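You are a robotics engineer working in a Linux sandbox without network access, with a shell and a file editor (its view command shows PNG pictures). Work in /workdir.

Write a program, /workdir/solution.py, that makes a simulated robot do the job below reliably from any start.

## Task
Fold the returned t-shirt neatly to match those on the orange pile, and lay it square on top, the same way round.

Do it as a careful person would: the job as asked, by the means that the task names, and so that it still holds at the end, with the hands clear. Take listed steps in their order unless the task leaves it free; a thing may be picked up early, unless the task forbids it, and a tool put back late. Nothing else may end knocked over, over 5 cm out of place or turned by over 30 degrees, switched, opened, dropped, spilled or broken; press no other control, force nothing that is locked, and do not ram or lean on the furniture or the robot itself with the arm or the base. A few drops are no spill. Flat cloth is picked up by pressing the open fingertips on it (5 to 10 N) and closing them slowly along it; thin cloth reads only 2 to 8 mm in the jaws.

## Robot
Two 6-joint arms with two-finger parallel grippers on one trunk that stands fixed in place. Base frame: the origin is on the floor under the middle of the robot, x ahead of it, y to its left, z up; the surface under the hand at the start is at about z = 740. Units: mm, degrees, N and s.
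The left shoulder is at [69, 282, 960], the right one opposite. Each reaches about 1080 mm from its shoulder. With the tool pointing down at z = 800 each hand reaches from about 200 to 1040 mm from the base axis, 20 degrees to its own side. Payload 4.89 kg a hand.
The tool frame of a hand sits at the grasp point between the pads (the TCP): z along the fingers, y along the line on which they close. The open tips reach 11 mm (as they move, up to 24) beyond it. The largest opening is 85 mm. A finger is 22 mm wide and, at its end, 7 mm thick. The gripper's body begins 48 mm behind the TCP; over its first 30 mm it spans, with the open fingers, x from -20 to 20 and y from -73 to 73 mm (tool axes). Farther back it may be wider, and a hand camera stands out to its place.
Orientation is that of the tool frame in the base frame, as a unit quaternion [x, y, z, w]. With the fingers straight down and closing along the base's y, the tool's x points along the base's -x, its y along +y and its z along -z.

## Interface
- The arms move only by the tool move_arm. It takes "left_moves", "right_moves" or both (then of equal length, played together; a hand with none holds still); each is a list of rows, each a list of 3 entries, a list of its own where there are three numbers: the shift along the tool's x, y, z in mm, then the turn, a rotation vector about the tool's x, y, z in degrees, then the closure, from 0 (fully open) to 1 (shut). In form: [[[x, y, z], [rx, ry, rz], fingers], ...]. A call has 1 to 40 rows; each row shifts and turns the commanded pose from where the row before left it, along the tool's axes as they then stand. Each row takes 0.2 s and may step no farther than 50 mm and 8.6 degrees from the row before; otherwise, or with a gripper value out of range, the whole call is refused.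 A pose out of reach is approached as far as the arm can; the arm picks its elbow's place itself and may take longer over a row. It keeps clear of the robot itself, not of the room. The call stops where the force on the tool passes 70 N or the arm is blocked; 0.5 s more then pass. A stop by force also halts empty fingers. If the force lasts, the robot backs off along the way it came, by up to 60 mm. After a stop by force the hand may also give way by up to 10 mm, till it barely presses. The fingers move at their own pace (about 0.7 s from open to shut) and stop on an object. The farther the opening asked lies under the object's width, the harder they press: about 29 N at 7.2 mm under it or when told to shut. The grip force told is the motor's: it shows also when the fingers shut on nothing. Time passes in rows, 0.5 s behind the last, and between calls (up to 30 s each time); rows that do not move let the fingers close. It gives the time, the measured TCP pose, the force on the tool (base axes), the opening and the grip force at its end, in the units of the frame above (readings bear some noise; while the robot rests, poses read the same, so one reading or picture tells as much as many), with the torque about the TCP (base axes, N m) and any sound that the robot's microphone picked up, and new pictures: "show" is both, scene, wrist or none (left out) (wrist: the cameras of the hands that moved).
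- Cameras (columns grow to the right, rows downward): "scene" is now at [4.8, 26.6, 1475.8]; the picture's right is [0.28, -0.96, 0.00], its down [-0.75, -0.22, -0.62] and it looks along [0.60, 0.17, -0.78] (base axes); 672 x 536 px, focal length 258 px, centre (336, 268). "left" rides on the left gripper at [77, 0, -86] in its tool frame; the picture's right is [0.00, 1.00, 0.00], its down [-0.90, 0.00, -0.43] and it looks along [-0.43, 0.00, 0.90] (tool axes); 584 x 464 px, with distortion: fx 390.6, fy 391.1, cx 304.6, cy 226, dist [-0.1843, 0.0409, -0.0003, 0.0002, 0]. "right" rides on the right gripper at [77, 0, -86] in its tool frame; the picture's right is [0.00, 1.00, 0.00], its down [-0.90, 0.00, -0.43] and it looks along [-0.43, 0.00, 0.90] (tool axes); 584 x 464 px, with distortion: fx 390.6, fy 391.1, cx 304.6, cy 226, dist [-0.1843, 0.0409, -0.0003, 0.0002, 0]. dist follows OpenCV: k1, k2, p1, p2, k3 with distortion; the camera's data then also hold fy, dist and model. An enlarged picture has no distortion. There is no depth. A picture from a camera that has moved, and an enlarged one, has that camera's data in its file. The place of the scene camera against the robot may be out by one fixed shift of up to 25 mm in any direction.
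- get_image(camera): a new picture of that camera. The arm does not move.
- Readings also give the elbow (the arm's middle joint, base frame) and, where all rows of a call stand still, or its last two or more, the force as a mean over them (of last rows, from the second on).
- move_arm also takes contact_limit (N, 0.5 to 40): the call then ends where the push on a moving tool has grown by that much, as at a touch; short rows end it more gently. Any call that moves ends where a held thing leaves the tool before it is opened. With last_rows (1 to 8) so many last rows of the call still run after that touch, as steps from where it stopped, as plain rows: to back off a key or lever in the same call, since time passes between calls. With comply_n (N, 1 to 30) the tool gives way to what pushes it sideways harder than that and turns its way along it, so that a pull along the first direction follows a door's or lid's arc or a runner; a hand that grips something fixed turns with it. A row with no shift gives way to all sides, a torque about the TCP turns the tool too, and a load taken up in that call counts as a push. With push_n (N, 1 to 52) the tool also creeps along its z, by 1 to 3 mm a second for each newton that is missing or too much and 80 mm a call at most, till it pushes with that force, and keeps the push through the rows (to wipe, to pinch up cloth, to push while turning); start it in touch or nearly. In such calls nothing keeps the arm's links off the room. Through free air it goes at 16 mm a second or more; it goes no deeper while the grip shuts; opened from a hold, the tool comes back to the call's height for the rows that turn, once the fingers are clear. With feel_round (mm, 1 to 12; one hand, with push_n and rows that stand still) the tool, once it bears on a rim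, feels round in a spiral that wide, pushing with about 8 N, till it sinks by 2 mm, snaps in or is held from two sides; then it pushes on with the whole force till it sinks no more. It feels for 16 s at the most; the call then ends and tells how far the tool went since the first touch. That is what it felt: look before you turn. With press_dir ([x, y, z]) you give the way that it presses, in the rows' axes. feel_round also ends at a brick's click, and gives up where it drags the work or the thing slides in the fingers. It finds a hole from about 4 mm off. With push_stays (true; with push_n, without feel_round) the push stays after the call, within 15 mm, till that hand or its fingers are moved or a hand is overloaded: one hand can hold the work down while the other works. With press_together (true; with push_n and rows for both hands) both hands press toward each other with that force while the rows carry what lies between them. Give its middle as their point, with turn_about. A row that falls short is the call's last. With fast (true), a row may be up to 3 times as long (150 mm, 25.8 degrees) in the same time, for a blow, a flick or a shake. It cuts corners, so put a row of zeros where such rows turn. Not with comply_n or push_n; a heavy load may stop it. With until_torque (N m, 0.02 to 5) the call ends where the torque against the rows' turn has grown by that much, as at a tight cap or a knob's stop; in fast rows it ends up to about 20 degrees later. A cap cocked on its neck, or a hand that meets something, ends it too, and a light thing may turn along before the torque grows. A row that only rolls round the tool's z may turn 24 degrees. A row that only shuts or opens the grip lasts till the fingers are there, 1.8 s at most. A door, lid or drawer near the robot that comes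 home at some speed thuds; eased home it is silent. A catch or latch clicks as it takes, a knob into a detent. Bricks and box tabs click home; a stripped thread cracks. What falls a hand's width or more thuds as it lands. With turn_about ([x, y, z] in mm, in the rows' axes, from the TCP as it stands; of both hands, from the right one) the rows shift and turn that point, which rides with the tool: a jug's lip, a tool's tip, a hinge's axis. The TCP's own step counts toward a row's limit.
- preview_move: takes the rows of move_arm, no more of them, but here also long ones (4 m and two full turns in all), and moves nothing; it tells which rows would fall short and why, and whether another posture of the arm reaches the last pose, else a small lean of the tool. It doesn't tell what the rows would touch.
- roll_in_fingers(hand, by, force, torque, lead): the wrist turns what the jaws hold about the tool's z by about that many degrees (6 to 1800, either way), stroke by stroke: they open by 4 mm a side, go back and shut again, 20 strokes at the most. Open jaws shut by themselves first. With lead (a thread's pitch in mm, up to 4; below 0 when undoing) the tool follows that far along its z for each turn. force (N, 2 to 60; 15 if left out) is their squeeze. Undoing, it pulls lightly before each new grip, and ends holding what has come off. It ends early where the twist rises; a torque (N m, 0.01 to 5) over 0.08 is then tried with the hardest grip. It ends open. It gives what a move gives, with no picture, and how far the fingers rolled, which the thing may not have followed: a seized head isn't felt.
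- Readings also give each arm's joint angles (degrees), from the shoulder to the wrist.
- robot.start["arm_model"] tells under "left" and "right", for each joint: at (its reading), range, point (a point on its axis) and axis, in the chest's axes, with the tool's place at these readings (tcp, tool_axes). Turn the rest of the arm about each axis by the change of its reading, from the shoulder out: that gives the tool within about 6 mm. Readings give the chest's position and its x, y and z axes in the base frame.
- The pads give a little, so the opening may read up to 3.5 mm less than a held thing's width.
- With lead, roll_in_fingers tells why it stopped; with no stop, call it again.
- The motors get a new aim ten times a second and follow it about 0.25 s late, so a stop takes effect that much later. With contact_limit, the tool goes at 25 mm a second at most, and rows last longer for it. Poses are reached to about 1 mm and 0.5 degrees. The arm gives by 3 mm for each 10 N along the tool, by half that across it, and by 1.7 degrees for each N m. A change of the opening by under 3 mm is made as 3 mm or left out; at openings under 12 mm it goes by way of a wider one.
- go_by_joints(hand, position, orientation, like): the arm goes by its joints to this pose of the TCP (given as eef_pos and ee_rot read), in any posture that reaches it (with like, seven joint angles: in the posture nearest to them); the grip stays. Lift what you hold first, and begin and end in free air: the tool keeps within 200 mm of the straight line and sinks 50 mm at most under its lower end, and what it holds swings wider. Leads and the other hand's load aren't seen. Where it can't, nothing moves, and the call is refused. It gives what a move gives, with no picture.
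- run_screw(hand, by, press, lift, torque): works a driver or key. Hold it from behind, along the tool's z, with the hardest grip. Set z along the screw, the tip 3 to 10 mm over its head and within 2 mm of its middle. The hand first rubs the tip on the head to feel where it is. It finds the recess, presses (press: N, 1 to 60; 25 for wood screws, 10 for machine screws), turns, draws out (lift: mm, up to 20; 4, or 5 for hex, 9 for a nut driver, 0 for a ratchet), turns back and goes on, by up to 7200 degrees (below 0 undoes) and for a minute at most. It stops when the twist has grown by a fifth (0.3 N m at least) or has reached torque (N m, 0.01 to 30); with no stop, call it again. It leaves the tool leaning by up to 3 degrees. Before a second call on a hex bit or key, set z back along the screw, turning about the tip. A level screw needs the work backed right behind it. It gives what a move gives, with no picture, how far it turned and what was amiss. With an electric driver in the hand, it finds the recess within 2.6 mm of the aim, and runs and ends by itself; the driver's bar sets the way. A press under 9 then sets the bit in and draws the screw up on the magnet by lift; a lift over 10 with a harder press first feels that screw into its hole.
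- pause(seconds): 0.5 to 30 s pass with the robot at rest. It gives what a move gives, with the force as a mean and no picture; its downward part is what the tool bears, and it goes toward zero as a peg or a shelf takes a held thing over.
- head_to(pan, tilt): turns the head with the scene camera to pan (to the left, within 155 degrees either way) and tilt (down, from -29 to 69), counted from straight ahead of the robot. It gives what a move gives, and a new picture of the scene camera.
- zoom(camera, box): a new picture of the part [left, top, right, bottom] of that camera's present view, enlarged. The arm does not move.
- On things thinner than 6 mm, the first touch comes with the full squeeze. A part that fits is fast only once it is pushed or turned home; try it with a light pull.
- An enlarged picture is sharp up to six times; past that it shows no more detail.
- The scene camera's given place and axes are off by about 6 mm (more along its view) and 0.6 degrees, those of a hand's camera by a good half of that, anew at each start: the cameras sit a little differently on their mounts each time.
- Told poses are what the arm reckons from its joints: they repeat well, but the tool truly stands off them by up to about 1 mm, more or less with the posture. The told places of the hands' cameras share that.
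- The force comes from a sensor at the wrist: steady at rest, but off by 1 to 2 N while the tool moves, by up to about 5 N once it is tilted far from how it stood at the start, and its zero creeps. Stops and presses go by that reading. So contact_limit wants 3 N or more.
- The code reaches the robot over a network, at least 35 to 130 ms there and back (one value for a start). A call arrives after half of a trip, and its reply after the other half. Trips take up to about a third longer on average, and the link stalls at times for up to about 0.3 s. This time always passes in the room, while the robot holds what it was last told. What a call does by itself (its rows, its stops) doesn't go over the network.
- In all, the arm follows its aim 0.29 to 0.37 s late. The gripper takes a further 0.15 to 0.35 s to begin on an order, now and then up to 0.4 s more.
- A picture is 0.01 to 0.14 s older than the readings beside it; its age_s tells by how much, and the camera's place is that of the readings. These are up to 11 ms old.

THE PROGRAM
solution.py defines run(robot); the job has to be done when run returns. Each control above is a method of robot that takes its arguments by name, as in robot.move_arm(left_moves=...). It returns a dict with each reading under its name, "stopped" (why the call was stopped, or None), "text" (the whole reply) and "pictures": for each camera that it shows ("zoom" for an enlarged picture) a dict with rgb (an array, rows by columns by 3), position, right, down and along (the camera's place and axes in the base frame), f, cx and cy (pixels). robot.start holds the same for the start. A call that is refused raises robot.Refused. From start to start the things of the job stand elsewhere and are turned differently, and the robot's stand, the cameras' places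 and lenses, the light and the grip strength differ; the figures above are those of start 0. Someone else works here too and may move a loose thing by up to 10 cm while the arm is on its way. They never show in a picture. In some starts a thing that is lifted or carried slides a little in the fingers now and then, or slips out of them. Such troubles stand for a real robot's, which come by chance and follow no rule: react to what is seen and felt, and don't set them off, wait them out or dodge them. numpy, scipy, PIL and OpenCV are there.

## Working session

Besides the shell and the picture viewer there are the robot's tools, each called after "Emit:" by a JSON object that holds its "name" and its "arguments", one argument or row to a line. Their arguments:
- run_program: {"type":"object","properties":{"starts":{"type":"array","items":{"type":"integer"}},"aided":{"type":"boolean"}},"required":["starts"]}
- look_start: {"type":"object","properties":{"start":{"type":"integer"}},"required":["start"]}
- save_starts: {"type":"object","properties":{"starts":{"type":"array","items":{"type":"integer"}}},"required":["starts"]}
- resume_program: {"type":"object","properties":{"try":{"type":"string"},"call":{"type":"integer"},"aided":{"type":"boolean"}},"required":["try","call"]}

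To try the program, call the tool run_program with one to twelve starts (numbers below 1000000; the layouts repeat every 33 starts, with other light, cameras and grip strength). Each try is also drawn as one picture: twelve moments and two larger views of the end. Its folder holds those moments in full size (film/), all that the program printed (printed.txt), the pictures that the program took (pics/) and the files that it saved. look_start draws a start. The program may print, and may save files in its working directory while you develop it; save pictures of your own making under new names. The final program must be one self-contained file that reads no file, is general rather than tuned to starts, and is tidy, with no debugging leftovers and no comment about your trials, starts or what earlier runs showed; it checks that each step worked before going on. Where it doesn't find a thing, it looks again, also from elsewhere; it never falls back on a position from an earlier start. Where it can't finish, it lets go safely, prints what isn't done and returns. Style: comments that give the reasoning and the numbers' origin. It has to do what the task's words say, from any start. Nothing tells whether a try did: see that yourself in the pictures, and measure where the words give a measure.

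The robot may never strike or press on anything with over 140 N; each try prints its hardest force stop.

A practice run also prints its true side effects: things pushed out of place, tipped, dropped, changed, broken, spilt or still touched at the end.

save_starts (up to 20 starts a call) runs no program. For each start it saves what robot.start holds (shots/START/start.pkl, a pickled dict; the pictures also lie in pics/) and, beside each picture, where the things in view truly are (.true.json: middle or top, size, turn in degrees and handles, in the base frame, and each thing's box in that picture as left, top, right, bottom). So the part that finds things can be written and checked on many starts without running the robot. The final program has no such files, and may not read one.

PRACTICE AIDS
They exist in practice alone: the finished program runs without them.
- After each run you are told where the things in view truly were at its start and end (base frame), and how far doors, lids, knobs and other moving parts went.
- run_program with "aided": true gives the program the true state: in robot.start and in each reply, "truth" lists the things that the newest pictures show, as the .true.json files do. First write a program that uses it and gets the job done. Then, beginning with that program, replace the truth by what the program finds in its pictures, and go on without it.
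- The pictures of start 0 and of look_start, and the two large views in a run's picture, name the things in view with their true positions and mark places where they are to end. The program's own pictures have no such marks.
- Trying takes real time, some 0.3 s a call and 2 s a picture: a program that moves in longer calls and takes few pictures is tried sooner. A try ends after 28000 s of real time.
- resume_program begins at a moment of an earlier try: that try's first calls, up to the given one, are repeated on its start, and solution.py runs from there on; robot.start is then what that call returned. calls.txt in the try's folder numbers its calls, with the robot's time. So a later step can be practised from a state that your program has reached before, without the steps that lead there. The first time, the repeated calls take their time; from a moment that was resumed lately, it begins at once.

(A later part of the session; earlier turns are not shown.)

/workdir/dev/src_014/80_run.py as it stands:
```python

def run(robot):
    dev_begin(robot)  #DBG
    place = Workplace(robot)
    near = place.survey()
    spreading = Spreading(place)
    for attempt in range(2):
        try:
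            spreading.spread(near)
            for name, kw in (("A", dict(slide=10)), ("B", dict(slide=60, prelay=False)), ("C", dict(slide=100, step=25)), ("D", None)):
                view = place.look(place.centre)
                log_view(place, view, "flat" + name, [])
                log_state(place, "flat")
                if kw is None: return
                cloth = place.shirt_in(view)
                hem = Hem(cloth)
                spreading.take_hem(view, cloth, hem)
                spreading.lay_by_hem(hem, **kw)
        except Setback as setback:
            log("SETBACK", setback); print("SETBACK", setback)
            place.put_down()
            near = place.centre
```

```bash
cd /workdir; cat src/60_fold.py src/70_stack.py src/80_run.py src/90_dev.py src/95_opt.py build.sh
```

```text
# ---------------------------------------------------------------- folding

class Folding:
    """Folds the shirt that lies on its face: both sides in, then the hem up to the shoulders."""

    def __init__(self, place):
        self.place = place
        self.arms = place.arms

    def turn_over(self, ends, rise, lean, height):
        """Carry the held edge over to the end places and let it go there.

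        The arc is only rise times as high as a half circle, so that the cloth rolls over without
        pulling at what lies. The fingers end pointing back, so that the edge falls out flat.
        """
        paths = {}
        for hand, end in ends.items():
            start = self.arms.pose[hand]
            chord = end - start[:2]
            paths[hand] = [start + pose(chord * (1 - np.cos(np.pi * t)) / 2,
                                        (height - start[2]) * t
                                        + rise * norm(chord) / 2 * np.sin(np.pi * t),
                                        0, -unit(chord) * lean * t)
                           for t in np.linspace(0, 1, 11)[1:]]
        self.arms.move(paths, step=36)
        self.place.release(HANDS)

    def look(self, name):
        view = self.place.look(self.place.centre, height=10)
        log_view(self.place, view, name, [])  #DBG
        log_state(self.place, name)  #DBG
        return view, self.place.shirt_in(view)

    def take_side(self, side, view, cloth, body, ends_of):
        """Pinch one side by its hem corner and its sleeve. Returns where each hand is to go."""
        outward = SIDE[side] * left_of(body.axis)
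        hem = edge(cloth, body.point(SIDE[side] * (body.width / 2 - 35), 0), -body.axis, 20)
        corner = edge(cloth, hem + 18 * body.axis, outward, 16)
        sleeve = edge(cloth, corner + 305 * body.axis + 45 * outward, outward, 110)
        spots = np.array([corner - 6 * outward, sleeve - 8 * outward])
        ends = ends_of(spots)
        # The sleeve is the farther of the two; it goes to the arm that has more reach to spare.
        far = max(HANDS, key=lambda hand: 40 * (hand == side) + min(
            arm_plane(hand, pose(spots[1], 0))[1],
            arm_plane(hand, pose(ends[1], 0, 0, 15 * outward))[1]))
        hands = OTHER[far], far
        log("side", side, "far", far, np.round(spots).tolist(), np.round(ends).tolist())  #DBG
        self.place.pinch({hand: (pinch_pose(hand, spot, outward), -outward)
                          for hand, spot in zip(hands, spots)}, view)
        return dict(zip(hands, ends))

    def draw_aside(self, side, view, cloth, body):
        """Drag the shirt to one side: a sleeve tucked under the other side stays and unrolls."""
        pull = dev_option("pull", 140) * SIDE[side] * left_of(body.axis)
        ends = self.take_side(side, view, cloth, body, lambda spots: spots + pull)
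        self.turn_over(ends, rise=0.1, lean=35, height=12)

    def fold_side(self, side, view, cloth, body, hem_middle):
        """Fold one side in, along a line parallel to that from mid-hem to mid-neck."""
        outward = SIDE[side] * left_of(unit(body.neck.mean(0) - hem_middle))
        line = self.place.pile.width / 2 + dev_option("line", 17)
        ends = self.take_side(side, view, cloth, body, lambda spots: spots - 2 * np.outer(
            (spots - hem_middle) @ outward - line, outward))
        self.turn_over(ends, rise=0.6, lean=35, height=16)

    def fold_hem(self, view, cloth, strip):
        """Fold the hem up to where the shoulders meet the strip's sides."""
        place, arms = self.place, self.arms
        half = max(strip.width / 2 - 16, 69)
        grips = {}
        for hand in HANDS:
            hem = strip.local(edge(cloth, strip.point(half * SIDE[hand], 0), -strip.axis, 18))[1]
            # So close together, the hands lean apart to leave room for their wrists.
            grips[hand] = pinch_pose(hand, strip.point(half * SIDE[hand], hem + 4), strip.axis,
                                     -90 * SIDE[hand], -12 * SIDE[hand]), strip.axis
        place.pinch(grips, view, thickness=25)
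        # The cloth gathered in the jaws unfolds some 35 mm beyond them when it is let go.
        landing = 2 * (strip.length - place.pile.length) - dev_option("land", 50)
        ends = {hand: strip.point((half + 3) * SIDE[hand], landing) for hand in HANDS}
        # Leaning back, the hands reach less far; drawing the strip nearer first makes up for it.
        most = min(strip.foot[0] - 330, strip.foot[0] + 150 - place.near)
        pull = next((pull for pull in np.arange(30, most, 10) if all(
            in_reach(hand, pose(end - pull * strip.axis, 20, 0, -40 * strip.axis))
            for hand, end in ends.items())), most)
        log("hem fold pull", round(pull), "landing", round(landing))  #DBG
        arms.move({hand: raised(shifted(arms.pose[hand], -pull * strip.axis), 12)
                   for hand in HANDS}, step=25)
        self.turn_over({hand: end - pull * strip.axis for hand, end in ends.items()},
                       rise=0.75, lean=40, height=26)

    def fold(self, view, cloth):
        """Returns the view and the box of the packet, which lies on its face."""
        pile = self.place.pile
        body = Body(cloth, Hem(cloth).up)
        body.check(SHIRT_WIDTH, 15, "the open shirt")
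        for side in HANDS:
            tip = (SIDE[side] * body.local(PLAN[cloth])[0]).max()
            log("tip", side, round(tip))  #DBG
            if tip < dev_option("tucked", 206):
                self.draw_aside(OTHER[side], view, cloth, body)
                view, cloth = self.look("drawn")
                body = Body(cloth, body.axis)
                body.check(SHIRT_WIDTH, 15, "the open shirt")
        half = body.width / 2
        self.fold_side("left", view, cloth, body, body.foot)

        view, cloth = self.look("half")
        body = Body(cloth, body.axis)
        body.check(half + pile.width / 2, 25, "the first fold")
        self.fold_side("right", view, cloth, body, body.point(half - body.width / 2, 0))

        view, cloth = self.look("strip")
        strip = Body(cloth, body.axis)
        strip.check(pile.width, 25, "the second fold")
        self.fold_hem(view, cloth, strip)

        view, cloth = self.look("packet")
        packet = Box(cloth, strip.axis)
        log("packet L %.0f W %.0f fill %.2f overhang %.0f dir %.1f" % (packet.length, packet.width, packet.fill, packet.overhang(cloth), heading(packet.axis)))  #DBG
        return view, packet


# ---------------------------------------------------------------- onto the pile

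class Stacking:
    """Carries the packet by the middle of its fold, which is stiff enough to keep its width."""

    def __init__(self, place):
        self.place = place
        self.arms = place.arms

    def lift(self, view, packet):
        place, hand = self.place, self.place.carrier
        self.arms.move({OTHER[hand]: place.stand_aside(OTHER[hand])})
        p = pinch_pose(hand, packet.point(0, dev_option("bite", 10)), packet.axis, -90 * SIDE[hand])
        place.pinch({hand: (p, packet.axis)}, view, thickness=40)
        # Rising over the packet peels it off the table without a swing.
        self.arms.move({hand: [pose(packet.point(0, 55), 130, p[3]),
                               pose(packet.point(0, 110), place.pile_height + 280, p[3])]}, step=32)
        log_hang(place)  #DBG

    def lay(self, turn):
        """Turn the hanging packet, and draw it onto the pile from the collar end to the foot."""
        place, arms, hand, pile = self.place, self.arms, self.place.carrier, self.place.pile
        top = place.pile_height
        plane = arm_plane(hand, pose(pile.centre, top))[0]
        yaw = plane + wrap(arms.pose[hand][3] + turn - DEV.get("turned", 0) - plane)
        start = pile.point(0, pile.length + dev_option("drag", 40))
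        arms.move({hand: pose(start, top + pile.length + 30, yaw)}, step=36, rest=3)
        # The fold unrolls some 22 mm beyond the fingertips when it is let go.
        end = pile.point(0, 22)
        # Beyond the table's end there may be a fence: the wrist, 264 mm back, stays inside it.
        lean = next((lean for lean in range(50, 0, -2) if SIDE[hand] * (
            place.ends[hand] - end[1] + 264 * np.sin(np.radians(lean)) * pile.axis[1]) > 40), 0)
        arms.move({hand: [pose(pile.point(0, 130), top + 115, yaw, 0.5 * lean * pile.axis),
                          pose(pile.point(0, 60), top + 45, yaw, 0.9 * lean * pile.axis),
                          pose(end, top + 16, yaw, lean * pile.axis)]}, step=25)
        place.release([hand])

    def inspect(self):
        place, pile = self.place, self.place.pile
        pictures, height = place.look_at_stack(pile.centre, place.pile_height + 30)
        view = View(pictures, (height or place.pile_height + 30) - 8)
        top = place.blob_at(view.cloth, pile.centre)
        box = Box(top, pile.axis)
        log_stack(place, view, top, box, height)  #DBG

    def stack(self, view, packet):
        self.lift(view, packet)
        self.lay(heading(self.place.pile.axis) - heading(packet.axis) + 180)
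        self.inspect()
        dev_press(self.place)  #DBG


def run(robot):
    dev_begin(robot)  #DBG
    place = Workplace(robot)
    if dev_resume(place): return  #DBG
    near = place.survey()
    dev_save(place)  #DBG
    spreading = Spreading(place)
    for attempt in range(3):
        try:
            view, cloth = spreading.spread(near, trust_hem=attempt % 2 == 1)
            view, packet = Folding(place).fold(view, cloth)
            if not place.measure_pile(place.pile.centre):
                raise Setback("the pile is not in view")
            Stacking(place).stack(view, packet)
            return
        except Setback as setback:
            log("SETBACK", setback); print("SETBACK", setback)
            place.put_down()
            near = place.centre


# ---- dev only
import time as _time, pickle as _pickle
DEV = {"n": 0, "t0": _time.time()}
def dev_begin(robot):
    DEV["t0"] = _time.time()
def _truth(place):
    T = place.arms.reading.get("truth") or DEV.get("truth") or []
    return T
def log_call(arms, frames, stop):
    r = arms.reading
    line = "t=%.1f real=%.0f " % (r["time"], _time.time() - DEV["t0"])
    for h in frames:
        line += "%s %s miss %.1f F%s open %.1f gf %.0f | " % (h[0], np.round(arms.pose[h]).astype(int).tolist(), norm(arms.measured(h)[0] - arms.aim[h][0]), r[h + "_wrist_force"], r[h + "_opening"], r[h + "_grasp_force"])
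    extra = [l for l in r["text"].splitlines() if "reach" in l or "short" in l or "sound" in l.lower()]
    with open("calls_log.txt", "a") as f: f.write(line + str(stop or "") + " ".join(extra) + "\n")
    if stop and "as much as was asked" not in stop: log("STOP t=%.1f" % r["time"], stop)
    if any("reach" in l or "short" in l for l in extra): log("SHORT t=%.1f" % r["time"], extra)
def _draw(view, name, marks=(), polys=(), box=(330, 1130, -450, 450)):
    im = np.clip(view.rgb[..., ::-1], 0, 255).astype(np.uint8).copy()
    for poly, c in polys: cv2.polylines(im, [cell_of(poly)[:, ::-1].astype(np.int32)], True, c, 1)
    for m in marks: cv2.circle(im, tuple(int(v) for v in cell_of(m)[::-1]), 3, (0, 255, 0), 1)
    a, b = cell_of([box[0], box[2]]), cell_of([box[1], box[3]])
    im = im[max(a[0], 0):b[0], max(a[1], 0):b[1]][::-1, ::-1].copy()
    DEV["n"] += 1
    cv2.imwrite("v%02d_%s.jpg" % (DEV["n"], name), im, [cv2.IMWRITE_JPEG_QUALITY, 92])
def _box(place): return (place.centre[0] - 350, place.centre[0] + 350, place.middle - 380, place.middle + 380)
def _shirt_truth(place):
    try:
        T = place.robot.get_image(camera="scene").get("truth") if place.robot.start.get("truth") is not None else None
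    except Exception: T = None
    for t in T or []:
        if t["name"].startswith("returned"): return t
def log_view(place, view, name, marks, polys=()):
    _draw(view, name, marks, polys, _box(place))
    with open("v%02d_%s.pkl" % (DEV["n"], name), "wb") as f: _pickle.dump(dict(pictures=view.pictures, marks=marks, centre=place.centre), f)
    log("view v%02d_%s t=%.0f call=%s" % (DEV["n"], name, place.arms.reading["time"], ""))
def log_state(place, name):
    t = _shirt_truth(place)
    if t: log(name, "t=%.0f" % place.arms.reading["time"], [[int(v) for v in p] for p in t["own_corners"]], [int(v) for v in t["neck"]], t["lies_open"], t["top_z"])
def log_survey(place, pictures, table):
    log("table near %.0f far %.0f ends %.0f %.0f, %d pictures" % (place.near, place.far, place.ends["left"], place.ends["right"], len(pictures)))
    _draw(View(pictures, 0), "survey", polys=[([(place.near, place.ends["left"]), (place.far, place.ends["left"]), (place.far, place.ends["right"]), (place.near, place.ends["right"])], (0, 255, 0))], box=(150, 1250, -1200, 1200))
def log_pile(place, view):
    b = place.pile
    T = [(t["centre"], t["yaw"] + 90) for t in (place.robot.get_image(camera=place.carrier).get("truth") or []) if t["name"].startswith("folded")] if place.robot.start.get("truth") is not None else ""
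    log("pile", np.round(b.centre), "dir %.1f size %.0f x %.0f h %.1f" % (heading(b.axis), b.length, b.width, place.pile_height), T)
    _draw(view, "pile", polys=[(b.corners(), (0, 255, 0))], box=(b.centre[0] - 200, b.centre[0] + 200, b.centre[1] - 200, b.centre[1] + 200))
def log_moved(place, gone, come, around):
    with open("calls_log.txt", "a") as f: f.write("moved? gone %.0f come %.0f of %.0f\n" % (gone, come, around))
def log(*a):
    with open("log.txt", "a") as f: print(*a, file=f)
def log_scene(place):
    p = place.robot.zoom(camera="scene", box=[186, 130, 486, 370])["pictures"]["zoom"]
    DEV["n"] += 1
    cv2.imwrite("v%02d_scene.jpg" % DEV["n"], cv2.resize(p["rgb"][..., ::-1], (380, 304), interpolation=cv2.INTER_AREA))

import os as _os, json as _json
def _start():
    m = re.search(r"start(\d+)", _os.getcwd()); return int(m[1]) if m else -1
def dev_option(name, default):
    v = OPTIONS.get(name, default)
    if isinstance(v, dict): v = v.get(_start(), v.get("else", default))
    log("option", name, v)
    return v
def dev_save(place):
    with open("place.pkl", "wb") as f: _pickle.dump({k: (v.__dict__ if isinstance(v, Box) else v) for k, v in place.__dict__.items() if k not in ("robot", "arms")}, f)
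def dev_resume(place):
    if place.robot.start["time"] < 1: return False
    import glob as _glob
    d = _pickle.load(open(_glob.glob("/workdir/runs/%s_start%d/place.pkl" % (OPTIONS["from"], _start()))[0], "rb"))
    place.__dict__.update(d); place.pile = Box.__new__(Box); place.pile.__dict__.update(d["pile"])
    dev_save(place)
    try: resumed(place)
    except Setback as s: log("SETBACK", s); print("SETBACK", s)
    return True
def log_stack(place, view, top, box, height):
    pile = place.pile
    pr = PLAN[top & ~view.orange]
    log("stack h %s L %.0f W %.0f fill %.2f turn %.1f" % (height and round(height - place.pile_height), box.length, box.width, box.fill, wrap(heading(box.axis) - heading(pile.axis))), "foot", np.round(pile.local(box.foot)), "overhang %.0f" % pile.overhang(top), "print", len(pr) * 4, np.round(np.subtract(pile.local(pr.mean(0)), pile.local(place.pile_print))) if len(pr) else "")
    c = pile.centre
    _draw(view, "stack", polys=[(pile.corners(), (0, 255, 0))], box=(c[0] - 200, c[0] + 200, c[1] - 200, c[1] + 200))
    with open("v%02d_stack.pkl" % DEV["n"], "wb") as f: _pickle.dump(dict(pictures=view.pictures, pile=pile.__dict__, h=place.pile_height), f)
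    log_state(place, "stack")
    t = _shirt_truth(place)
    if t: log("truth corners", np.round(np.transpose(pile.local(np.array(t["corners"])[:, :2]))).tolist(), "neck", np.round(pile.local(np.array(t["neck"][:2]))), "top", t["top_z"] - 782)
    hand = place.carrier
    place.arms.move({hand: pose(c + (-60, -170 * SIDE[hand]), 150, 90 * SIDE[hand], (12, 38 * SIDE[hand]))})
    p = place.picture(hand); DEV["n"] += 1
    cv2.imwrite("v%02d_side.jpg" % DEV["n"], p["rgb"][::-1, ::-1, ::-1])
def log_scene(place):
    pass

def log_hang(place):
    if not OPTIONS.get("hang"): return
    a = place.arms; h = place.carrier; o = OTHER[h]
    p0 = a.pose[h].copy()
    # the free hand looks at the hanging packet from the side
    a.move({o: pose(p0[:2] + (0, 235 * SIDE[o]), p0[2] - 130, 90 * SIDE[o], (0, -85 * SIDE[o]))}, opening=85.0) if False else None
    ims = []
    for turn in (0, 90, 180):
        p = p0.copy(); p[3] += turn * SIDE[h]
        a.move({h: p}, rest=1)
        pic = place.robot.get_image(camera="scene")["pictures"]["scene"]
        P = np.append(a.place(h), TABLE_Z + a.pose[h][2] - 110) - pic["position"]
        u, v = to_pixels(pic, P @ pic["right"] / (P @ pic["along"]), P @ pic["down"] / (P @ pic["along"]))
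        z = place.robot.zoom(camera="scene", box=[int(u - 50), int(v - 50), int(u + 50), int(v + 50)])["pictures"]["zoom"]
        ims.append(cv2.resize(z["rgb"][..., ::-1], (300, 300), interpolation=cv2.INTER_AREA))
    DEV["n"] += 1
    cv2.imwrite("v%02d_hang.jpg" % DEV["n"], np.hstack(ims))
    DEV["turned"] = 180 * SIDE[h]
def dev_press(place):
    a = place.arms; h = place.carrier; pile = place.pile
    yaw = heading(pile.axis); yaw = wrap(yaw) if abs(wrap(yaw)) < 90 else wrap(yaw + 180)
    for across, up in ((0, 18), (0, 120)):
        spot = pile.point(across, up)
        a.move({h: pose(spot, place.pile_height + 110, yaw)}, opening=85.0)
        a.move({h: pose(spot, place.pile_height + 45, yaw)})
        a.move({h: pose(spot, place.pile_height - 30, yaw)}, step=5, contact_limit=12)
        log("pressed to", round(a.pose[h][2], 1), a.reading[h + "_wrist_force"])
        a.move({h: pose(spot, place.pile_height + 110, yaw)}, rest=3)
        log_state(place, "pressed")
OPTIONS = {"from": "015", "hang": True, "prelay": False, "tucked": {1: 0, 3: 0, 7: 0, 11: 0, 19: 0, "else": 206}, "bite": {1: 0, 7: 0, 9: 0, 14: 0, 17: 0, 27: 0, "else": 10}}
def resumed(place):
    pass
#!/bin/bash
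# build.sh [final]
cd /workdir
if [ "$1" = final ]; then cat src/[0-8]*.py | grep -v '#DBG' > solution.py; else cat src/*.py > solution.py; fi
python3 -c "import ast;ast.parse(open('solution.py').read())" && wc -l solution.py
```

```bash
cd /workdir; for s in 1 2 3 7 9 10 11 14 17 19 24 27; do echo "== $s"; grep -E "^the |^packet L|^stack h|^truth|^tip|^pressed|STOP|SHORT|SETBACK|^pile" runs/018_start$s/log.txt | cut -c1-200; done
```

```text
== 1
pile [ 843. -589.] dir 11.5 size 217 x 179 h 31.4 [([840.0, -588.0, 771.0], 12.0), ([850.0, -576.0, 750.0], 9.0)]
the open shirt L 431 W 321 (315) dir -2.2 fill 0.99 neck [ 57. -46.] [430. 434.] foot [541.   7.]
tip left 200
tip right 195
the first fold L 428 W 254 (250) dir -4.1 fill 0.97 neck [ 95. -11.] [426. 431.] foot [538.  -5.]
the second fold L 428 W 178 (179) dir -1.0 fill 0.95 neck [ 53. -63.] [428. 423.] foot [539.  17.]
packet L 219 W 178 fill 0.94 overhang 2 dir -2.2
pile [ 842. -589.] dir 11.5 size 217 x 180 h 31.0 [([840.0, -588.0, 771.0], 12.0), ([850.0, -576.0, 750.0], 9.0)]
stack h 18 L 249 W 175 fill 0.91 turn 2.4 foot [-4. -3.] overhang 29 print 2968 [-13.  12.]
truth corners [[28.0, 20.0], [-84.0, 18.0], [-66.0, 224.0], [63.0, 209.0]] neck [ 21. 218.] top 59.0
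pressed to 34.6 [-0.8, -0.5, 4.3]
pressed t=319 [[899, -558, 795], [916, -610, 792], [875, -582, 799], [963, -539, 763]] [945, -547, 774] 0.23 841.0
pressed to 41.2 [-0.6, -0.7, 5.1]
pressed t=326 [[899, -557, 794], [917, -611, 792], [876, -582, 798], [963, -542, 758]] [945, -550, 773] 0.23 837.0
== 2
pile [ 777. -570.] dir 9.6 size 217 x 179 h 43.0 [([779.0, -575.0, 771.0], 10.0), ([790.0, -563.0, 750.0], 7.0)]
the open shirt L 429 W 310 (315) dir 0.9 fill 1.01 neck [ 50. -56.] [432. 431.] foot [536.  -4.]
tip left 191
the open shirt L 425 W 318 (315) dir 1.4 fill 1.06 neck [ 59. -49.] [430. 427.] foot [ 536. -156.]
tip right 221
the first fold L 432 W 247 (248) dir -0.1 fill 1.01 neck [95. -8.] [432. 434.] foot [ 528. -172.]
the second fold L 434 W 179 (179) dir 2.5 fill 0.98 neck [ 55. -50.] [436. 433.] foot [ 527. -153.]
packet L 224 W 190 fill 0.95 overhang 7 dir 0.6
pile [ 778. -570.] dir 9.6 size 218 x 180 h 42.5 [([779.0, -575.0, 771.0], 10.0), ([790.0, -563.0, 750.0], 7.0)]
stack h 38 L 217 W 181 fill 0.90 turn -2.8 foot [4. 7.] overhang 5 print 4952 [-10.  29.]
truth corners [[85.0, 26.0], [-90.0, 17.0], [-90.0, 205.0], [60.0, 211.0]] neck [-27. 188.] top 48.0
pressed to 36.5 [0.1, -0.2, 4.0]
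pressed t=319 [[847, -508, 793], [869, -618, 785], [815, -538, 809], [806, -589, 788]] [860, -584, 783] 0.25 829.0
pressed to 39.3 [-0.9, 0.0, 4.0]
pressed t=327 [[849, -504, 787], [869, -620, 784], [815, -535, 801], [806, -588, 787]] [863, -584, 783] 0.26 824.0
== 3
pile [ 596. -844.] dir -10.4 size 219 x 180 h 43.1 [([598.0, -839.0, 771.0], -10.0), ([608.0, -842.0, 750.0], -13.0)]
the open shirt L 437 W 320 (315) dir 3.1 fill 0.98 neck [ 51. -56.] [444. 435.] foot [ 415. -179.]
tip left 190
tip right 195
the first fold L 434 W 248 (250) dir 0.8 fill 0.98 neck [ 90. -21.] [438. 429.] foot [ 413. -192.]
the second fold L 437 W 182 (180) dir 2.8 fill 0.96 neck [ 59. -56.] [440. 427.] foot [ 412. -173.]
packet L 223 W 185 fill 0.95 overhang 5 dir -0.5
pile [ 596. -844.] dir -10.4 size 219 x 180 h 43.3 [([598.0, -839.0, 771.0], -10.0), ([608.0, -842.0, 750.0], -13.0)]
stack h 44 L 236 W 186 fill 0.89 turn 5.4 foot [-4.  1.] overhang 31 print 2636 [-8. 29.]
truth corners [[17.0, 5.0], [-100.0, 119.0], [-51.0, 253.0], [143.0, 157.0]] neck [-37. 186.] top 51.0
pressed to 33.6 [-0.8, -0.3, 3.4]
pressed t=293 [[649, -833, 783], [643, -896, 784], [682, -946, 741], [686, -743, 741]] [665, -894, 788] 0.29 832.0
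pressed to 38.4 [0.2, -0.5, 3.8]
pressed t=303 [[649, -833, 783], [642, -895, 783], [680, -947, 741], [686, -743, 741]] [666, -895, 787] 0.29 834.0
== 7
pile [ 689. -438.] dir 28.2 size 215 x 178 h 35.6 [([695.0, -441.0, 771.0], 28.0), ([701.0, -436.0, 750.0], 26.0)]
the open shirt L 435 W 309 (315) dir 5.1 fill 0.99 neck [ 53. -47.] [442. 431.] foot [415. -10.]
tip left 194
tip right 207
the first fold L 436 W 240 (243) dir 4.3 fill 0.99 neck [ 82. -16.] [441. 425.] foot [414. -28.]
the second fold L 436 W 175 (178) dir 8.1 fill 0.96 neck [ 48. -55.] [442. 423.] foot [411. -11.]
packet L 211 W 183 fill 0.96 overhang 4 dir 4.5
pile [ 689. -438.] dir 28.1 size 215 x 178 h 36.6 [([695.0, -441.0, 771.0], 28.0), ([701.0, -436.0, 750.0], 26.0)]
stack h 29 L 249 W 181 fill 0.87 turn 0.5 foot [-6.  3.] overhang 41 print 3520 [ 3. 19.]
truth corners [[72.0, 38.0], [-104.0, 84.0], [-111.0, 212.0], [75.0, 221.0]] neck [-20. 198.] top 53.0
pressed to 31.7 [1.0, -1.0, 3.3]
pressed t=296 [[750, -342, 784], [833, -482, 753], [827, -381, 778], [720, -423, 793]] [775, -410, 783] 0.28 832.0
pressed to 40.2 [0.1, -0.4, 4.7]
pressed t=306 [[750, -341, 784], [831, -480, 752], [826, -381, 777], [721, -423, 794]] [776, -410, 783] 0.28 827.0
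== 9
pile [ 581. -895.] dir 27.1 size 215 x 177 h 35.3 [([583.0, -898.0, 771.0], 27.0), ([590.0, -893.0, 750.0], 25.0)]
the open shirt L 424 W 314 (315) dir -1.0 fill 1.00 neck [ 51. -57.] [425. 424.] foot [ 424. -182.]
tip left 187
SHORT t=173.5 ['left hand out of reach, approached as far as the arm can: row 2 (row 2: the arm would meet the other arm; short by 4.0 mm and 1.0 degrees)']
SETBACK a move was cut short: a hand fell short of its aim
SHORT t=176.3 ['left hand out of reach, approached as far as the arm can: row 1 (row 1: the arm would meet the other arm; short by 42.0 mm and 0.0 degrees)']
== 10
pile [ 602. -672.] dir -22.2 size 219 x 181 h 37.5 [([604.0, -673.0, 771.0], -22.0), ([613.0, -669.0, 750.0], -25.0)]
the open shirt L 418 W 312 (315) dir -1.1 fill 1.00 neck [ 57. -44.] [419. 421.] foot [449. -22.]
tip left 205
the open shirt L 420 W 320 (315) dir -1.4 fill 1.01 neck [ 58. -46.] [421. 422.] foot [ 445. -174.]
tip right 183
the open shirt L 425 W 314 (315) dir -0.6 fill 1.05 neck [ 59. -53.] [426. 429.] foot [437. -22.]
the first fold L 426 W 243 (248) dir -0.7 fill 1.04 neck [ 96. -22.] [428. 423.] foot [437. -39.]
the second fold L 427 W 178 (181) dir 1.5 fill 0.98 neck [ 61. -48.] [429. 425.] foot [433. -24.]
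packet L 228 W 187 fill 0.94 overhang 2 dir 1.4
pile [ 602. -671.] dir -22.1 size 217 x 179 h 42.4 [([604.0, -673.0, 771.0], -22.0), ([613.0, -669.0, 750.0], -25.0)]
SHORT t=319.0 ["right hand out of reach, approached as far as the arm can: row 3 (row 3: the arm would meet the robot's body; short by 10.0 mm and 0.0 degrees)"]
stack h 39 L 221 W 175 fill 0.92 turn 2.6 foot [-7.  3.] overhang 10 print 4736 [-14.  39.]
truth corners [[-89.0, 25.0], [-79.0, 216.0], [83.0, 204.0], [79.0, 12.0]] neck [ -9. 218.] top 55.0
pressed to 37.0 [-0.7, -0.1, 5.2]
pressed t=343 [[670, -656, 789], [641, -736, 787], [672, -666, 806], [631, -728, 805]] [699, -721, 795] 0.26 836.0
pressed to 41.8 [-0.7, 0.6, 5.8]
pressed t=350 [[674, -658, 788], [642, -738, 785], [673, -666, 803], [632, -730, 800]] [701, -722, 796] 0.26 832.0
== 11
pile [ 788. -567.] dir 28.5 size 218 x 180 h 34.9 [([786.0, -564.0, 771.0], 29.0), ([792.0, -560.0, 750.0], 26.0)]
the open shirt L 425 W 326 (315) dir -1.7 fill 1.00 neck [ 67. -42.] [426. 425.] foot [548.   4.]
tip left 197
tip right 203
the first fold L 420 W 257 (253) dir -1.2 fill 1.00 neck [ 91. -23.] [423. 419.] foot [547. -16.]
the second fold L 424 W 184 (180) dir 1.7 fill 0.98 neck [ 49. -70.] [427. 421.] foot [543.   3.]
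packet L 222 W 190 fill 0.94 overhang 6 dir -0.7
pile [ 788. -567.] dir 28.7 size 218 x 180 h 34.5 [([786.0, -564.0, 771.0], 29.0), ([792.0, -560.0, 750.0], 26.0)]
stack h 36 L 249 W 188 fill 0.90 turn -0.0 foot [-5.  1.] overhang 34 print 2468 [ 7. 27.]
truth corners [[38.0, 12.0], [-131.0, 105.0], [-52.0, 244.0], [101.0, 217.0]] neck [-15. 199.] top 48.0
pressed to 33.4 [0.2, 0.2, 3.0]
pressed t=262 [[787, -456, 781], [909, -569, 776], [919, -527, 767], [816, -497, 805]] [874, -537, 783] 0.29 830.0
pressed to 39.1 [-0.4, 1.0, 5.0]
pressed t=270 [[787, -456, 781], [908, -571, 776], [918, -530, 765], [815, -497, 803]] [874, -538, 783] 0.29 829.0
== 14
pile [ 754. -699.] dir 32.1 size 218 x 180 h 43.7 [([761.0, -697.0, 771.0], 33.0), ([766.0, -692.0, 750.0], 30.0)]
the open shirt L 437 W 311 (315) dir 4.4 fill 0.98 neck [ 52. -53.] [443. 436.] foot [481. -40.]
tip left 179
the open shirt L 424 W 320 (315) dir 6.7 fill 1.04 neck [ 55. -54.] [428. 426.] foot [ 488. -194.]
tip right 202
the open shirt L 431 W 315 (315) dir 8.6 fill 1.05 neck [ 51. -60.] [438. 427.] foot [466. -46.]
the first fold L 435 W 240 (247) dir 7.8 fill 1.01 neck [ 95. -16.] [438. 433.] foot [470. -63.]
the second fold L 440 W 178 (180) dir 9.9 fill 0.94 neck [ 56. -54.] [444. 433.] foot [462. -48.]
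packet L 217 W 181 fill 0.93 overhang 12 dir 7.0
pile [ 754. -699.] dir 32.2 size 218 x 180 h 41.5 [([761.0, -697.0, 771.0], 33.0), ([766.0, -692.0, 750.0], 30.0)]
stack h 41 L 227 W 176 fill 0.90 turn -5.7 foot [8. 2.] overhang 11 print 3116 [-8. 17.]
truth corners [[61.0, 35.0], [-85.0, 45.0], [-82.0, 217.0], [74.0, 213.0]] neck [-14. 212.] top 53.0
pressed to 32.5 [-1.0, 0.9, 4.4]
pressed t=331 [[778, -617, 797], [882, -704, 786], [793, -615, 802], [828, -682, 787]] [848, -656, 786] 0.24 835.0
pressed to 39.9 [-1.0, 0.4, 5.3]
pressed t=338 [[780, -615, 792], [883, -706, 787], [793, -614, 799], [828, -681, 787]] [848, -655, 785] 0.24 833.0
== 17
pile [ 556. -686.] dir 30.2 size 217 x 179 h 35.1 [([558.0, -690.0, 771.0], 30.0), ([564.0, -686.0, 750.0], 28.0)]
STOP t=60.6 stopped in row 5 (left hand): the held thing left the tool; the commanded pose is now the measured one
the open shirt L 429 W 315 (315) dir 4.5 fill 0.99 neck [ 56. -49.] [433. 429.] foot [420.  -7.]
tip left 187
the open shirt L 413 W 321 (315) dir 4.8 fill 1.06 neck [ 58. -48.] [416. 416.] foot [ 437. -160.]
tip right 228
the first fold L 422 W 249 (250) dir 5.1 fill 1.02 neck [ 90. -15.] [424. 423.] foot [ 432. -176.]
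the second fold L 430 W 174 (179) dir 6.7 fill 0.96 neck [ 52. -57.] [430. 427.] foot [ 423. -151.]
packet L 219 W 184 fill 0.95 overhang 3 dir 4.5
pile [ 555. -686.] dir 30.3 size 216 x 178 h 37.5 [([558.0, -690.0, 771.0], 30.0), ([564.0, -686.0, 750.0], 28.0)]
stack h 22 L 239 W 173 fill 0.95 turn 0.3 foot [2. 2.] overhang 26 print 4988 [ 2. 36.]
truth corners [[79.0, 51.0], [-81.0, 38.0], [-68.0, 235.0], [83.0, 228.0]] neck [ 17. 223.] top 52.0
pressed to 32.4 [-1.1, -0.6, 4.0]
pressed t=309 [[615, -601, 783], [668, -691, 783], [578, -617, 817], [608, -650, 783]] [645, -614, 776] 0.25 834.0
pressed to 42.8 [0.0, 0.6, 5.2]
pressed t=316 [[615, -601, 783], [668, -691, 783], [577, -616, 811], [609, -650, 782]] [646, -614, 775] 0.25 832.0
== 19
pile [ 501. -646.] dir -31.1 size 216 x 179 h 40.3 [([504.0, -644.0, 771.0], -31.0), ([512.0, -641.0, 750.0], -34.0)]
SETBACK the hem corners did not come free
the open shirt L 431 W 316 (315) dir 1.7 fill 0.98 neck [ 59. -46.] [435. 427.] foot [420. -27.]
tip left 193
tip right 188
the first fold L 428 W 246 (247) dir 0.1 fill 0.98 neck [ 94. -15.] [432. 422.] foot [416. -46.]
the second fold L 436 W 179 (179) dir 3.7 fill 0.95 neck [ 59. -49.] [438. 426.] foot [410. -33.]
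packet L 216 W 179 fill 0.95 overhang 1 dir 3.3
pile [ 501. -646.] dir -31.1 size 216 x 179 h 39.0 [([504.0, -644.0, 771.0], -31.0), ([512.0, -641.0, 750.0], -34.0)]
SHORT t=380.5 ["right hand out of reach, approached as far as the arm can: row 14 (row 14: the arm would meet the robot's body; short by 19.0 mm and 2.0 degrees)"]
SETBACK a move was cut short: a hand fell short of its aim
SHORT t=383.8 ["right hand out of reach, approached as far as the arm can: row 1 (row 1: the arm would meet the robot's body; short by 12.0 mm and 0.0 degrees)"]
== 24
pile [ 549. -513.] dir 18.0 size 217 x 179 h 36.9 [([550.0, -512.0, 771.0], 18.0), ([559.0, -501.0, 750.0], 15.0)]
the open shirt L 421 W 324 (315) dir 0.9 fill 0.98 neck [ 66. -44.] [426. 419.] foot [420.   2.]
tip left 189
the open shirt L 417 W 318 (315) dir 2.9 fill 1.03 neck [ 58. -47.] [418. 418.] foot [ 417. -157.]
tip right 195
the open shirt L 420 W 325 (315) dir 2.6 fill 1.02 neck [ 67. -53.] [421. 415.] foot [398.   0.]
the first fold L 429 W 254 (252) dir 2.5 fill 0.99 neck [ 98. -28.] [426. 421.] foot [393. -17.]
the second fold L 435 W 183 (179) dir 7.5 fill 0.94 neck [ 51. -72.] [433. 417.] foot [389.  -5.]
packet L 210 W 185 fill 0.96 overhang 1 dir 4.6
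pile [ 549. -513.] dir 18.0 size 216 x 179 h 38.0 [([550.0, -512.0, 771.0], 18.0), ([559.0, -501.0, 750.0], 15.0)]
SHORT t=313.7 ["right hand out of reach, approached as far as the arm can: row 1 (row 1: the arm would meet the robot's body; short by 26.0 mm and 0.0 degrees)"]
SETBACK a move was cut short: a hand fell short of its aim
SETBACK the shirt is not in view
SETBACK the shirt is not in view
== 27
pile [ 570. -702.] dir 24.2 size 219 x 180 h 34.1 [([567.0, -701.0, 771.0], 24.0), ([575.0, -694.0, 750.0], 22.0)]
the open shirt L 422 W 317 (315) dir 2.7 fill 0.98 neck [ 58. -46.] [427. 421.] foot [424.  -7.]
tip left 190
the open shirt L 417 W 315 (315) dir 4.2 fill 1.02 neck [ 57. -46.] [422. 417.] foot [ 427. -165.]
tip right 184
the open shirt L 418 W 320 (315) dir 3.9 fill 1.03 neck [ 62. -49.] [421. 413.] foot [408. -10.]
the first fold L 418 W 247 (250) dir 1.3 fill 1.01 neck [95. -9.] [422. 415.] foot [404. -23.]
the second fold L 429 W 173 (180) dir 6.0 fill 0.98 neck [ 53. -55.] [430. 418.] foot [395.  -8.]
packet L 211 W 182 fill 0.94 overhang 3 dir 6.0
pile [ 569. -703.] dir 24.2 size 217 x 179 h 36.6 [([567.0, -701.0, 771.0], 24.0), ([575.0, -694.0, 750.0], 22.0)]
stack h 29 L 238 W 178 fill 0.90 turn -4.6 foot [5. 2.] overhang 24 print 4280 [-17.  25.]
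truth corners [[44.0, 25.0], [-69.0, 37.0], [-80.0, 229.0], [73.0, 218.0]] neck [-14. 227.] top 56.0
pressed to 32.5 [-1.2, 0.6, 5.0]
pressed t=387 [[621, -636, 783], [643, -746, 801], [634, -644, 796], [615, -696, 792]] [684, -671, 819] 0.24 839.0
pressed to 41.9 [-0.1, 0.7, 5.7]
pressed t=395 [[621, -636, 783], [645, -745, 798], [635, -643, 794], [617, -695, 791]] [684, -669, 819] 0.24 837.0
```

```bash
cd /workdir; cat dev/stages.py dev/m.sh; python3 dev/stages.py 018 packet,hang,stack,side 6 0.6
```

```text
import glob,cv2,numpy as np,sys
run=sys.argv[1]; names=sys.argv[2].split(','); percol=int(sys.argv[3]); sc=float(sys.argv[4])
rows=[]
ds=sorted(glob.glob(f'/workdir/runs/{run}_start*/'),key=lambda d:(int(d.split('start')[1][:-1]),d))
for d in ds:
    ims=[]
    for n in names:
        f=sorted(glob.glob(d+f'v*_{n}.jpg'))
        crop={'flat':(50,320,55,325),'half':(50,320,110,325),'strip':(50,320,125,255),'packet':(50,320,125,255),'stack':(10,190,10,190),'side':(60,464,90,494)}.get(n)
        a=cv2.imread(f[-1]) if f else np.zeros((464,584,3),np.uint8)
        if crop: a=a[crop[0]:crop[1],crop[2]:crop[3]]
        H=int(270*sc); a=cv2.resize(a,(a.shape[1]*H//a.shape[0],H),interpolation=cv2.INTER_CUBIC if a.shape[0]<H else cv2.INTER_AREA)
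        ims.append(a)
    r=np.hstack(ims); cv2.putText(r,d.split('/')[-2].replace('_start','/'),(4,16),0,0.55,(0,255,255),2); rows.append(r)
W=max(r.shape[1] for r in rows); rows=[np.pad(r,((0,0),(0,W-r.shape[1]),(0,0))) for r in rows]
while len(rows)%percol: rows.append(rows[0]*0)
M=np.vstack([np.hstack(rows[i:i+percol]) for i in range(0,len(rows),percol)])
cv2.imwrite('/workdir/out/a.png',M); print(M.shape)
#!/bin/bash
# m.sh RUN pattern cols scale : montage of saved views over all starts
cd /workdir
python3 - "$@" <<'P'
import sys,glob,cv2,numpy as np,re
run,pat,cols,sc=sys.argv[1],sys.argv[2],int(sys.argv[3]),float(sys.argv[4])
fs=[f for f in glob.glob(f'runs/{run}*/*.jpg') if re.search(pat,f)]
fs.sort(key=lambda f:(f.split('/')[1][:3],int(f.split('start')[1].split('/')[0]),f))
ims=[]
for f in fs:
    im=cv2.imread(f); im=cv2.resize(im,None,fx=sc,fy=sc,interpolation=cv2.INTER_AREA if sc<1 else cv2.INTER_CUBIC)
    cv2.putText(im,f.split('start')[1][:-4],(4,14),0,0.5,(0,255,255),1); ims.append(im)
H=max(i.shape[0] for i in ims);W=max(i.shape[1] for i in ims)
M=np.zeros((H*((len(ims)+cols-1)//cols),W*cols,3),np.uint8)
for k,i in enumerate(ims): M[k//cols*H:k//cols*H+i.shape[0],k%cols*W:k%cols*W+i.shape[1]]=i
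cv2.imwrite('out/a.png',M); print(len(ims),M.shape)
P
(324, 5328, 3)
```

```bash
cd /workdir; python3 dev/stages.py 018 packet,hang,stack,side 2 0.75
```

```text
(1212, 2214, 3)
```

View /workdir/out/a.png

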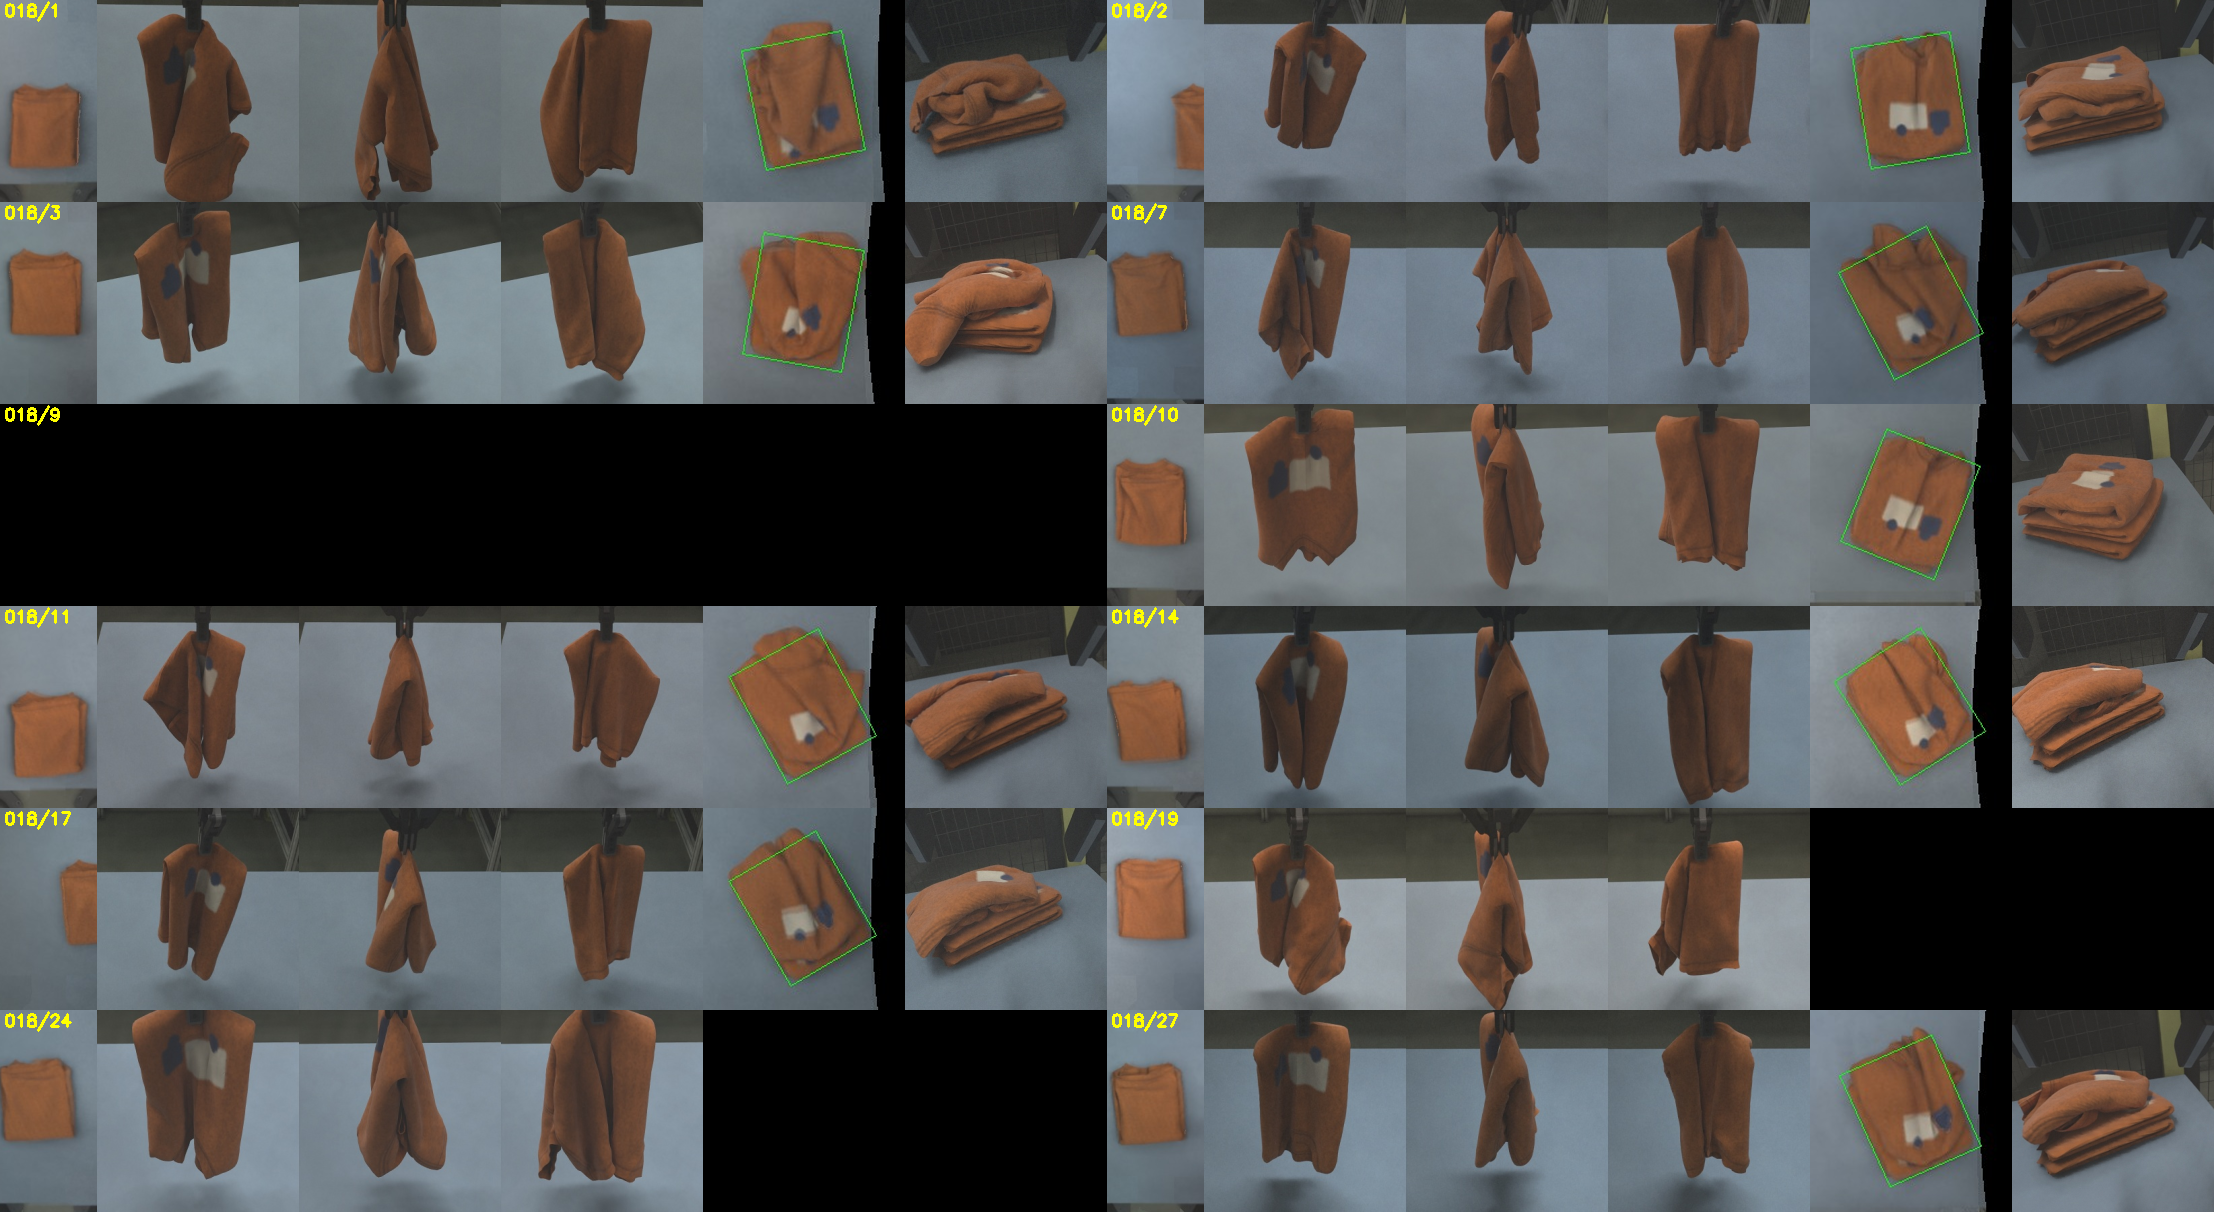

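```bash
cd /workdir; ls shots/0 shots/0/pics; cat shots/0/pics/*scene*.true.json | head -80; cat dev/callno.py; for d in runs/01[458]_start*; do echo $d $(grep -h "^table" $d/log.txt | head -1) $(grep -h "^pile" $d/log.txt | head -1 | cut -c1-32); done | sort -t t -k3 -u | head -40
```

```text
shots/0:
pics
start.pkl

shots/0/pics:
000_left.json
000_left.png
000_left.true.json
000_right.json
000_right.png
000_right.true.json
000_scene.json
000_scene.png
000_scene.true.json
{"time_s": 0.0, "things": [{"name": "returned t-shirt", "centre": [566.0, 115.0, 762.0], "corners": [[478.0, 173.0, 746.0], [534.0, -18.0, 773.0], [688.0, 169.0, 747.0], [555.0, 236.0, 764.0]], "top_z": 803.0, "own_corners": [[526.0, 138.0, 741.0], [559.0, 101.0, 762.0], [488.0, 187.0, 743.0], [530.0, 43.0, 741.0]], "lies_open": 0.24, "neck": [672.0, 186.0, 744.0], "box": [321, 241, 392, 289]}]}import sys,re
run,name=sys.argv[1],sys.argv[2]
import glob
for d in sorted(glob.glob(f'/workdir/runs/{run}_start*'),key=lambda d:int(d.split('start')[1])):
    ts=[int(m[1]) for m in re.finditer(r'view v\d+_%s t=(\d+)'%name,open(d+'/log.txt').read())]
    if not ts: continue
    calls=[l.split() for l in open(d+'/calls.txt')]
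    c=min((c for c in calls if c[3]=='move_arm'),key=lambda c:abs(float(c[1])-ts[-1]))
    print(d.split('/')[-1],c[0],'t',c[1],end='; ')
print()
runs/014_start0 table near 352 far 1068 ends 414 -798, 3 pictures pile [ 701. -441.] dir 31.4 size
runs/015_start0 table near 358 far 1068 ends 414 -796, 3 pictures pile [ 703. -439.] dir 31.5 size
runs/014_start1 table near 512 far 1210 ends 358 -844, 3 pictures pile [ 841. -589.] dir 11.4 size
runs/015_start1 table near 514 far 1210 ends 358 -840, 3 pictures pile [ 843. -589.] dir 11.4 size
runs/018_start1 table near 514 far 1210 ends 358 -840, 3 pictures pile [ 843. -589.] dir 11.5 size
runs/014_start10 table near 298 far 1110 ends 260 -1072, 3 pictures pile [ 600. -671.] dir -22.2 siz
runs/015_start10 table near 410 far 1108 ends 260 -936, 3 pictures pile [ 602. -672.] dir -22.1 siz
runs/018_start10 table near 410 far 1108 ends 260 -936, 3 pictures pile [ 602. -672.] dir -22.2 siz
runs/018_start11 table near 514 far 1208 ends 310 -888, 3 pictures pile [ 788. -567.] dir 28.5 size
runs/014_start12 table near 336 far 1036 ends 836 -358, 3 pictures pile [737. 567.] dir -167.7 size
runs/015_start12 table near 338 far 1036 ends 836 -358, 3 pictures pile [735. 566.] dir -167.6 size
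runs/014_start14 table near 454 far 1158 ends 252 -932, 3 pictures pile [ 752. -700.] dir 32.1 size
runs/015_start14 table near 456 far 1158 ends 252 -930, 3 pictures pile [ 754. -699.] dir 32.1 size
runs/014_start17 table near 310 far 1012 ends 314 -884, 3 pictures pile [ 554. -687.] dir 30.1 size
runs/015_start17 table near 312 far 1010 ends 314 -880, 3 pictures pile [ 556. -686.] dir 30.3 size
runs/018_start17 table near 312 far 1010 ends 314 -882, 3 pictures pile [ 556. -686.] dir 30.2 size
runs/018_start19 table near 312 far 1008 ends 258 -934, 3 pictures pile [ 501. -646.] dir -31.1 siz
runs/015_start2 table near 508 far 1220 ends 420 -790, 3 pictures pile [ 777. -570.] dir 9.6 size
runs/014_start2 table near 508 far 1220 ends 420 -792, 3 pictures pile [ 775. -571.] dir 9.6 size
runs/014_start22 table near 458 far 1158 ends 210 -980, 3 pictures pile [ 664. -651.] dir -8.4 size
runs/015_start22 table near 460 far 1158 ends 210 -980, 3 pictures pile [ 666. -651.] dir -8.4 size
runs/018_start24 table near 364 far 1056 ends 362 -838, 3 pictures pile [ 549. -513.] dir 18.0 size
runs/014_start27 table near 368 far 1060 ends 298 -894, 3 pictures pile [ 568. -703.] dir 24.2 size
runs/015_start27 table near 368 far 1060 ends 298 -894, 3 pictures pile [ 569. -702.] dir 24.0 size
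runs/018_start27 table near 368 far 1060 ends 298 -894, 3 pictures pile [ 570. -702.] dir 24.2 size
runs/018_start3 table near 308 far 1012 ends 110 -1084, 3 pictures pile [ 596. -844.] dir -10.4 siz
runs/015_start30 table near 460 far 1162 ends 360 -842, 3 pictures pile [ 649. -479.] dir 5.6 size
runs/014_start30 table near 460 far 1162 ends 360 -844, 3 pictures
runs/014_start4 table near 268 far 1136 ends 306 -1088, 3 pictures pile [ 731. -600.] dir 23.5 size
runs/015_start4 table near 414 far 1106 ends 304 -888, 3 pictures pile [ 733. -599.] dir 23.5 size
runs/018_start7 table near 358 far 1060 ends 408 -776, 3 pictures pile [ 689. -438.] dir 28.2 size
runs/014_start9 table near 310 far 1010 ends 108 -1086, 3 pictures pile [ 580. -896.] dir 27.2 size
runs/018_start9 table near 312 far 1010 ends 108 -1086, 3 pictures pile [ 581. -895.] dir 27.1 size
runs/015_start9 table near 312 far 1010 ends 108 -1086, 3 pictures pile [ 582. -895.] dir 27.2 size
```

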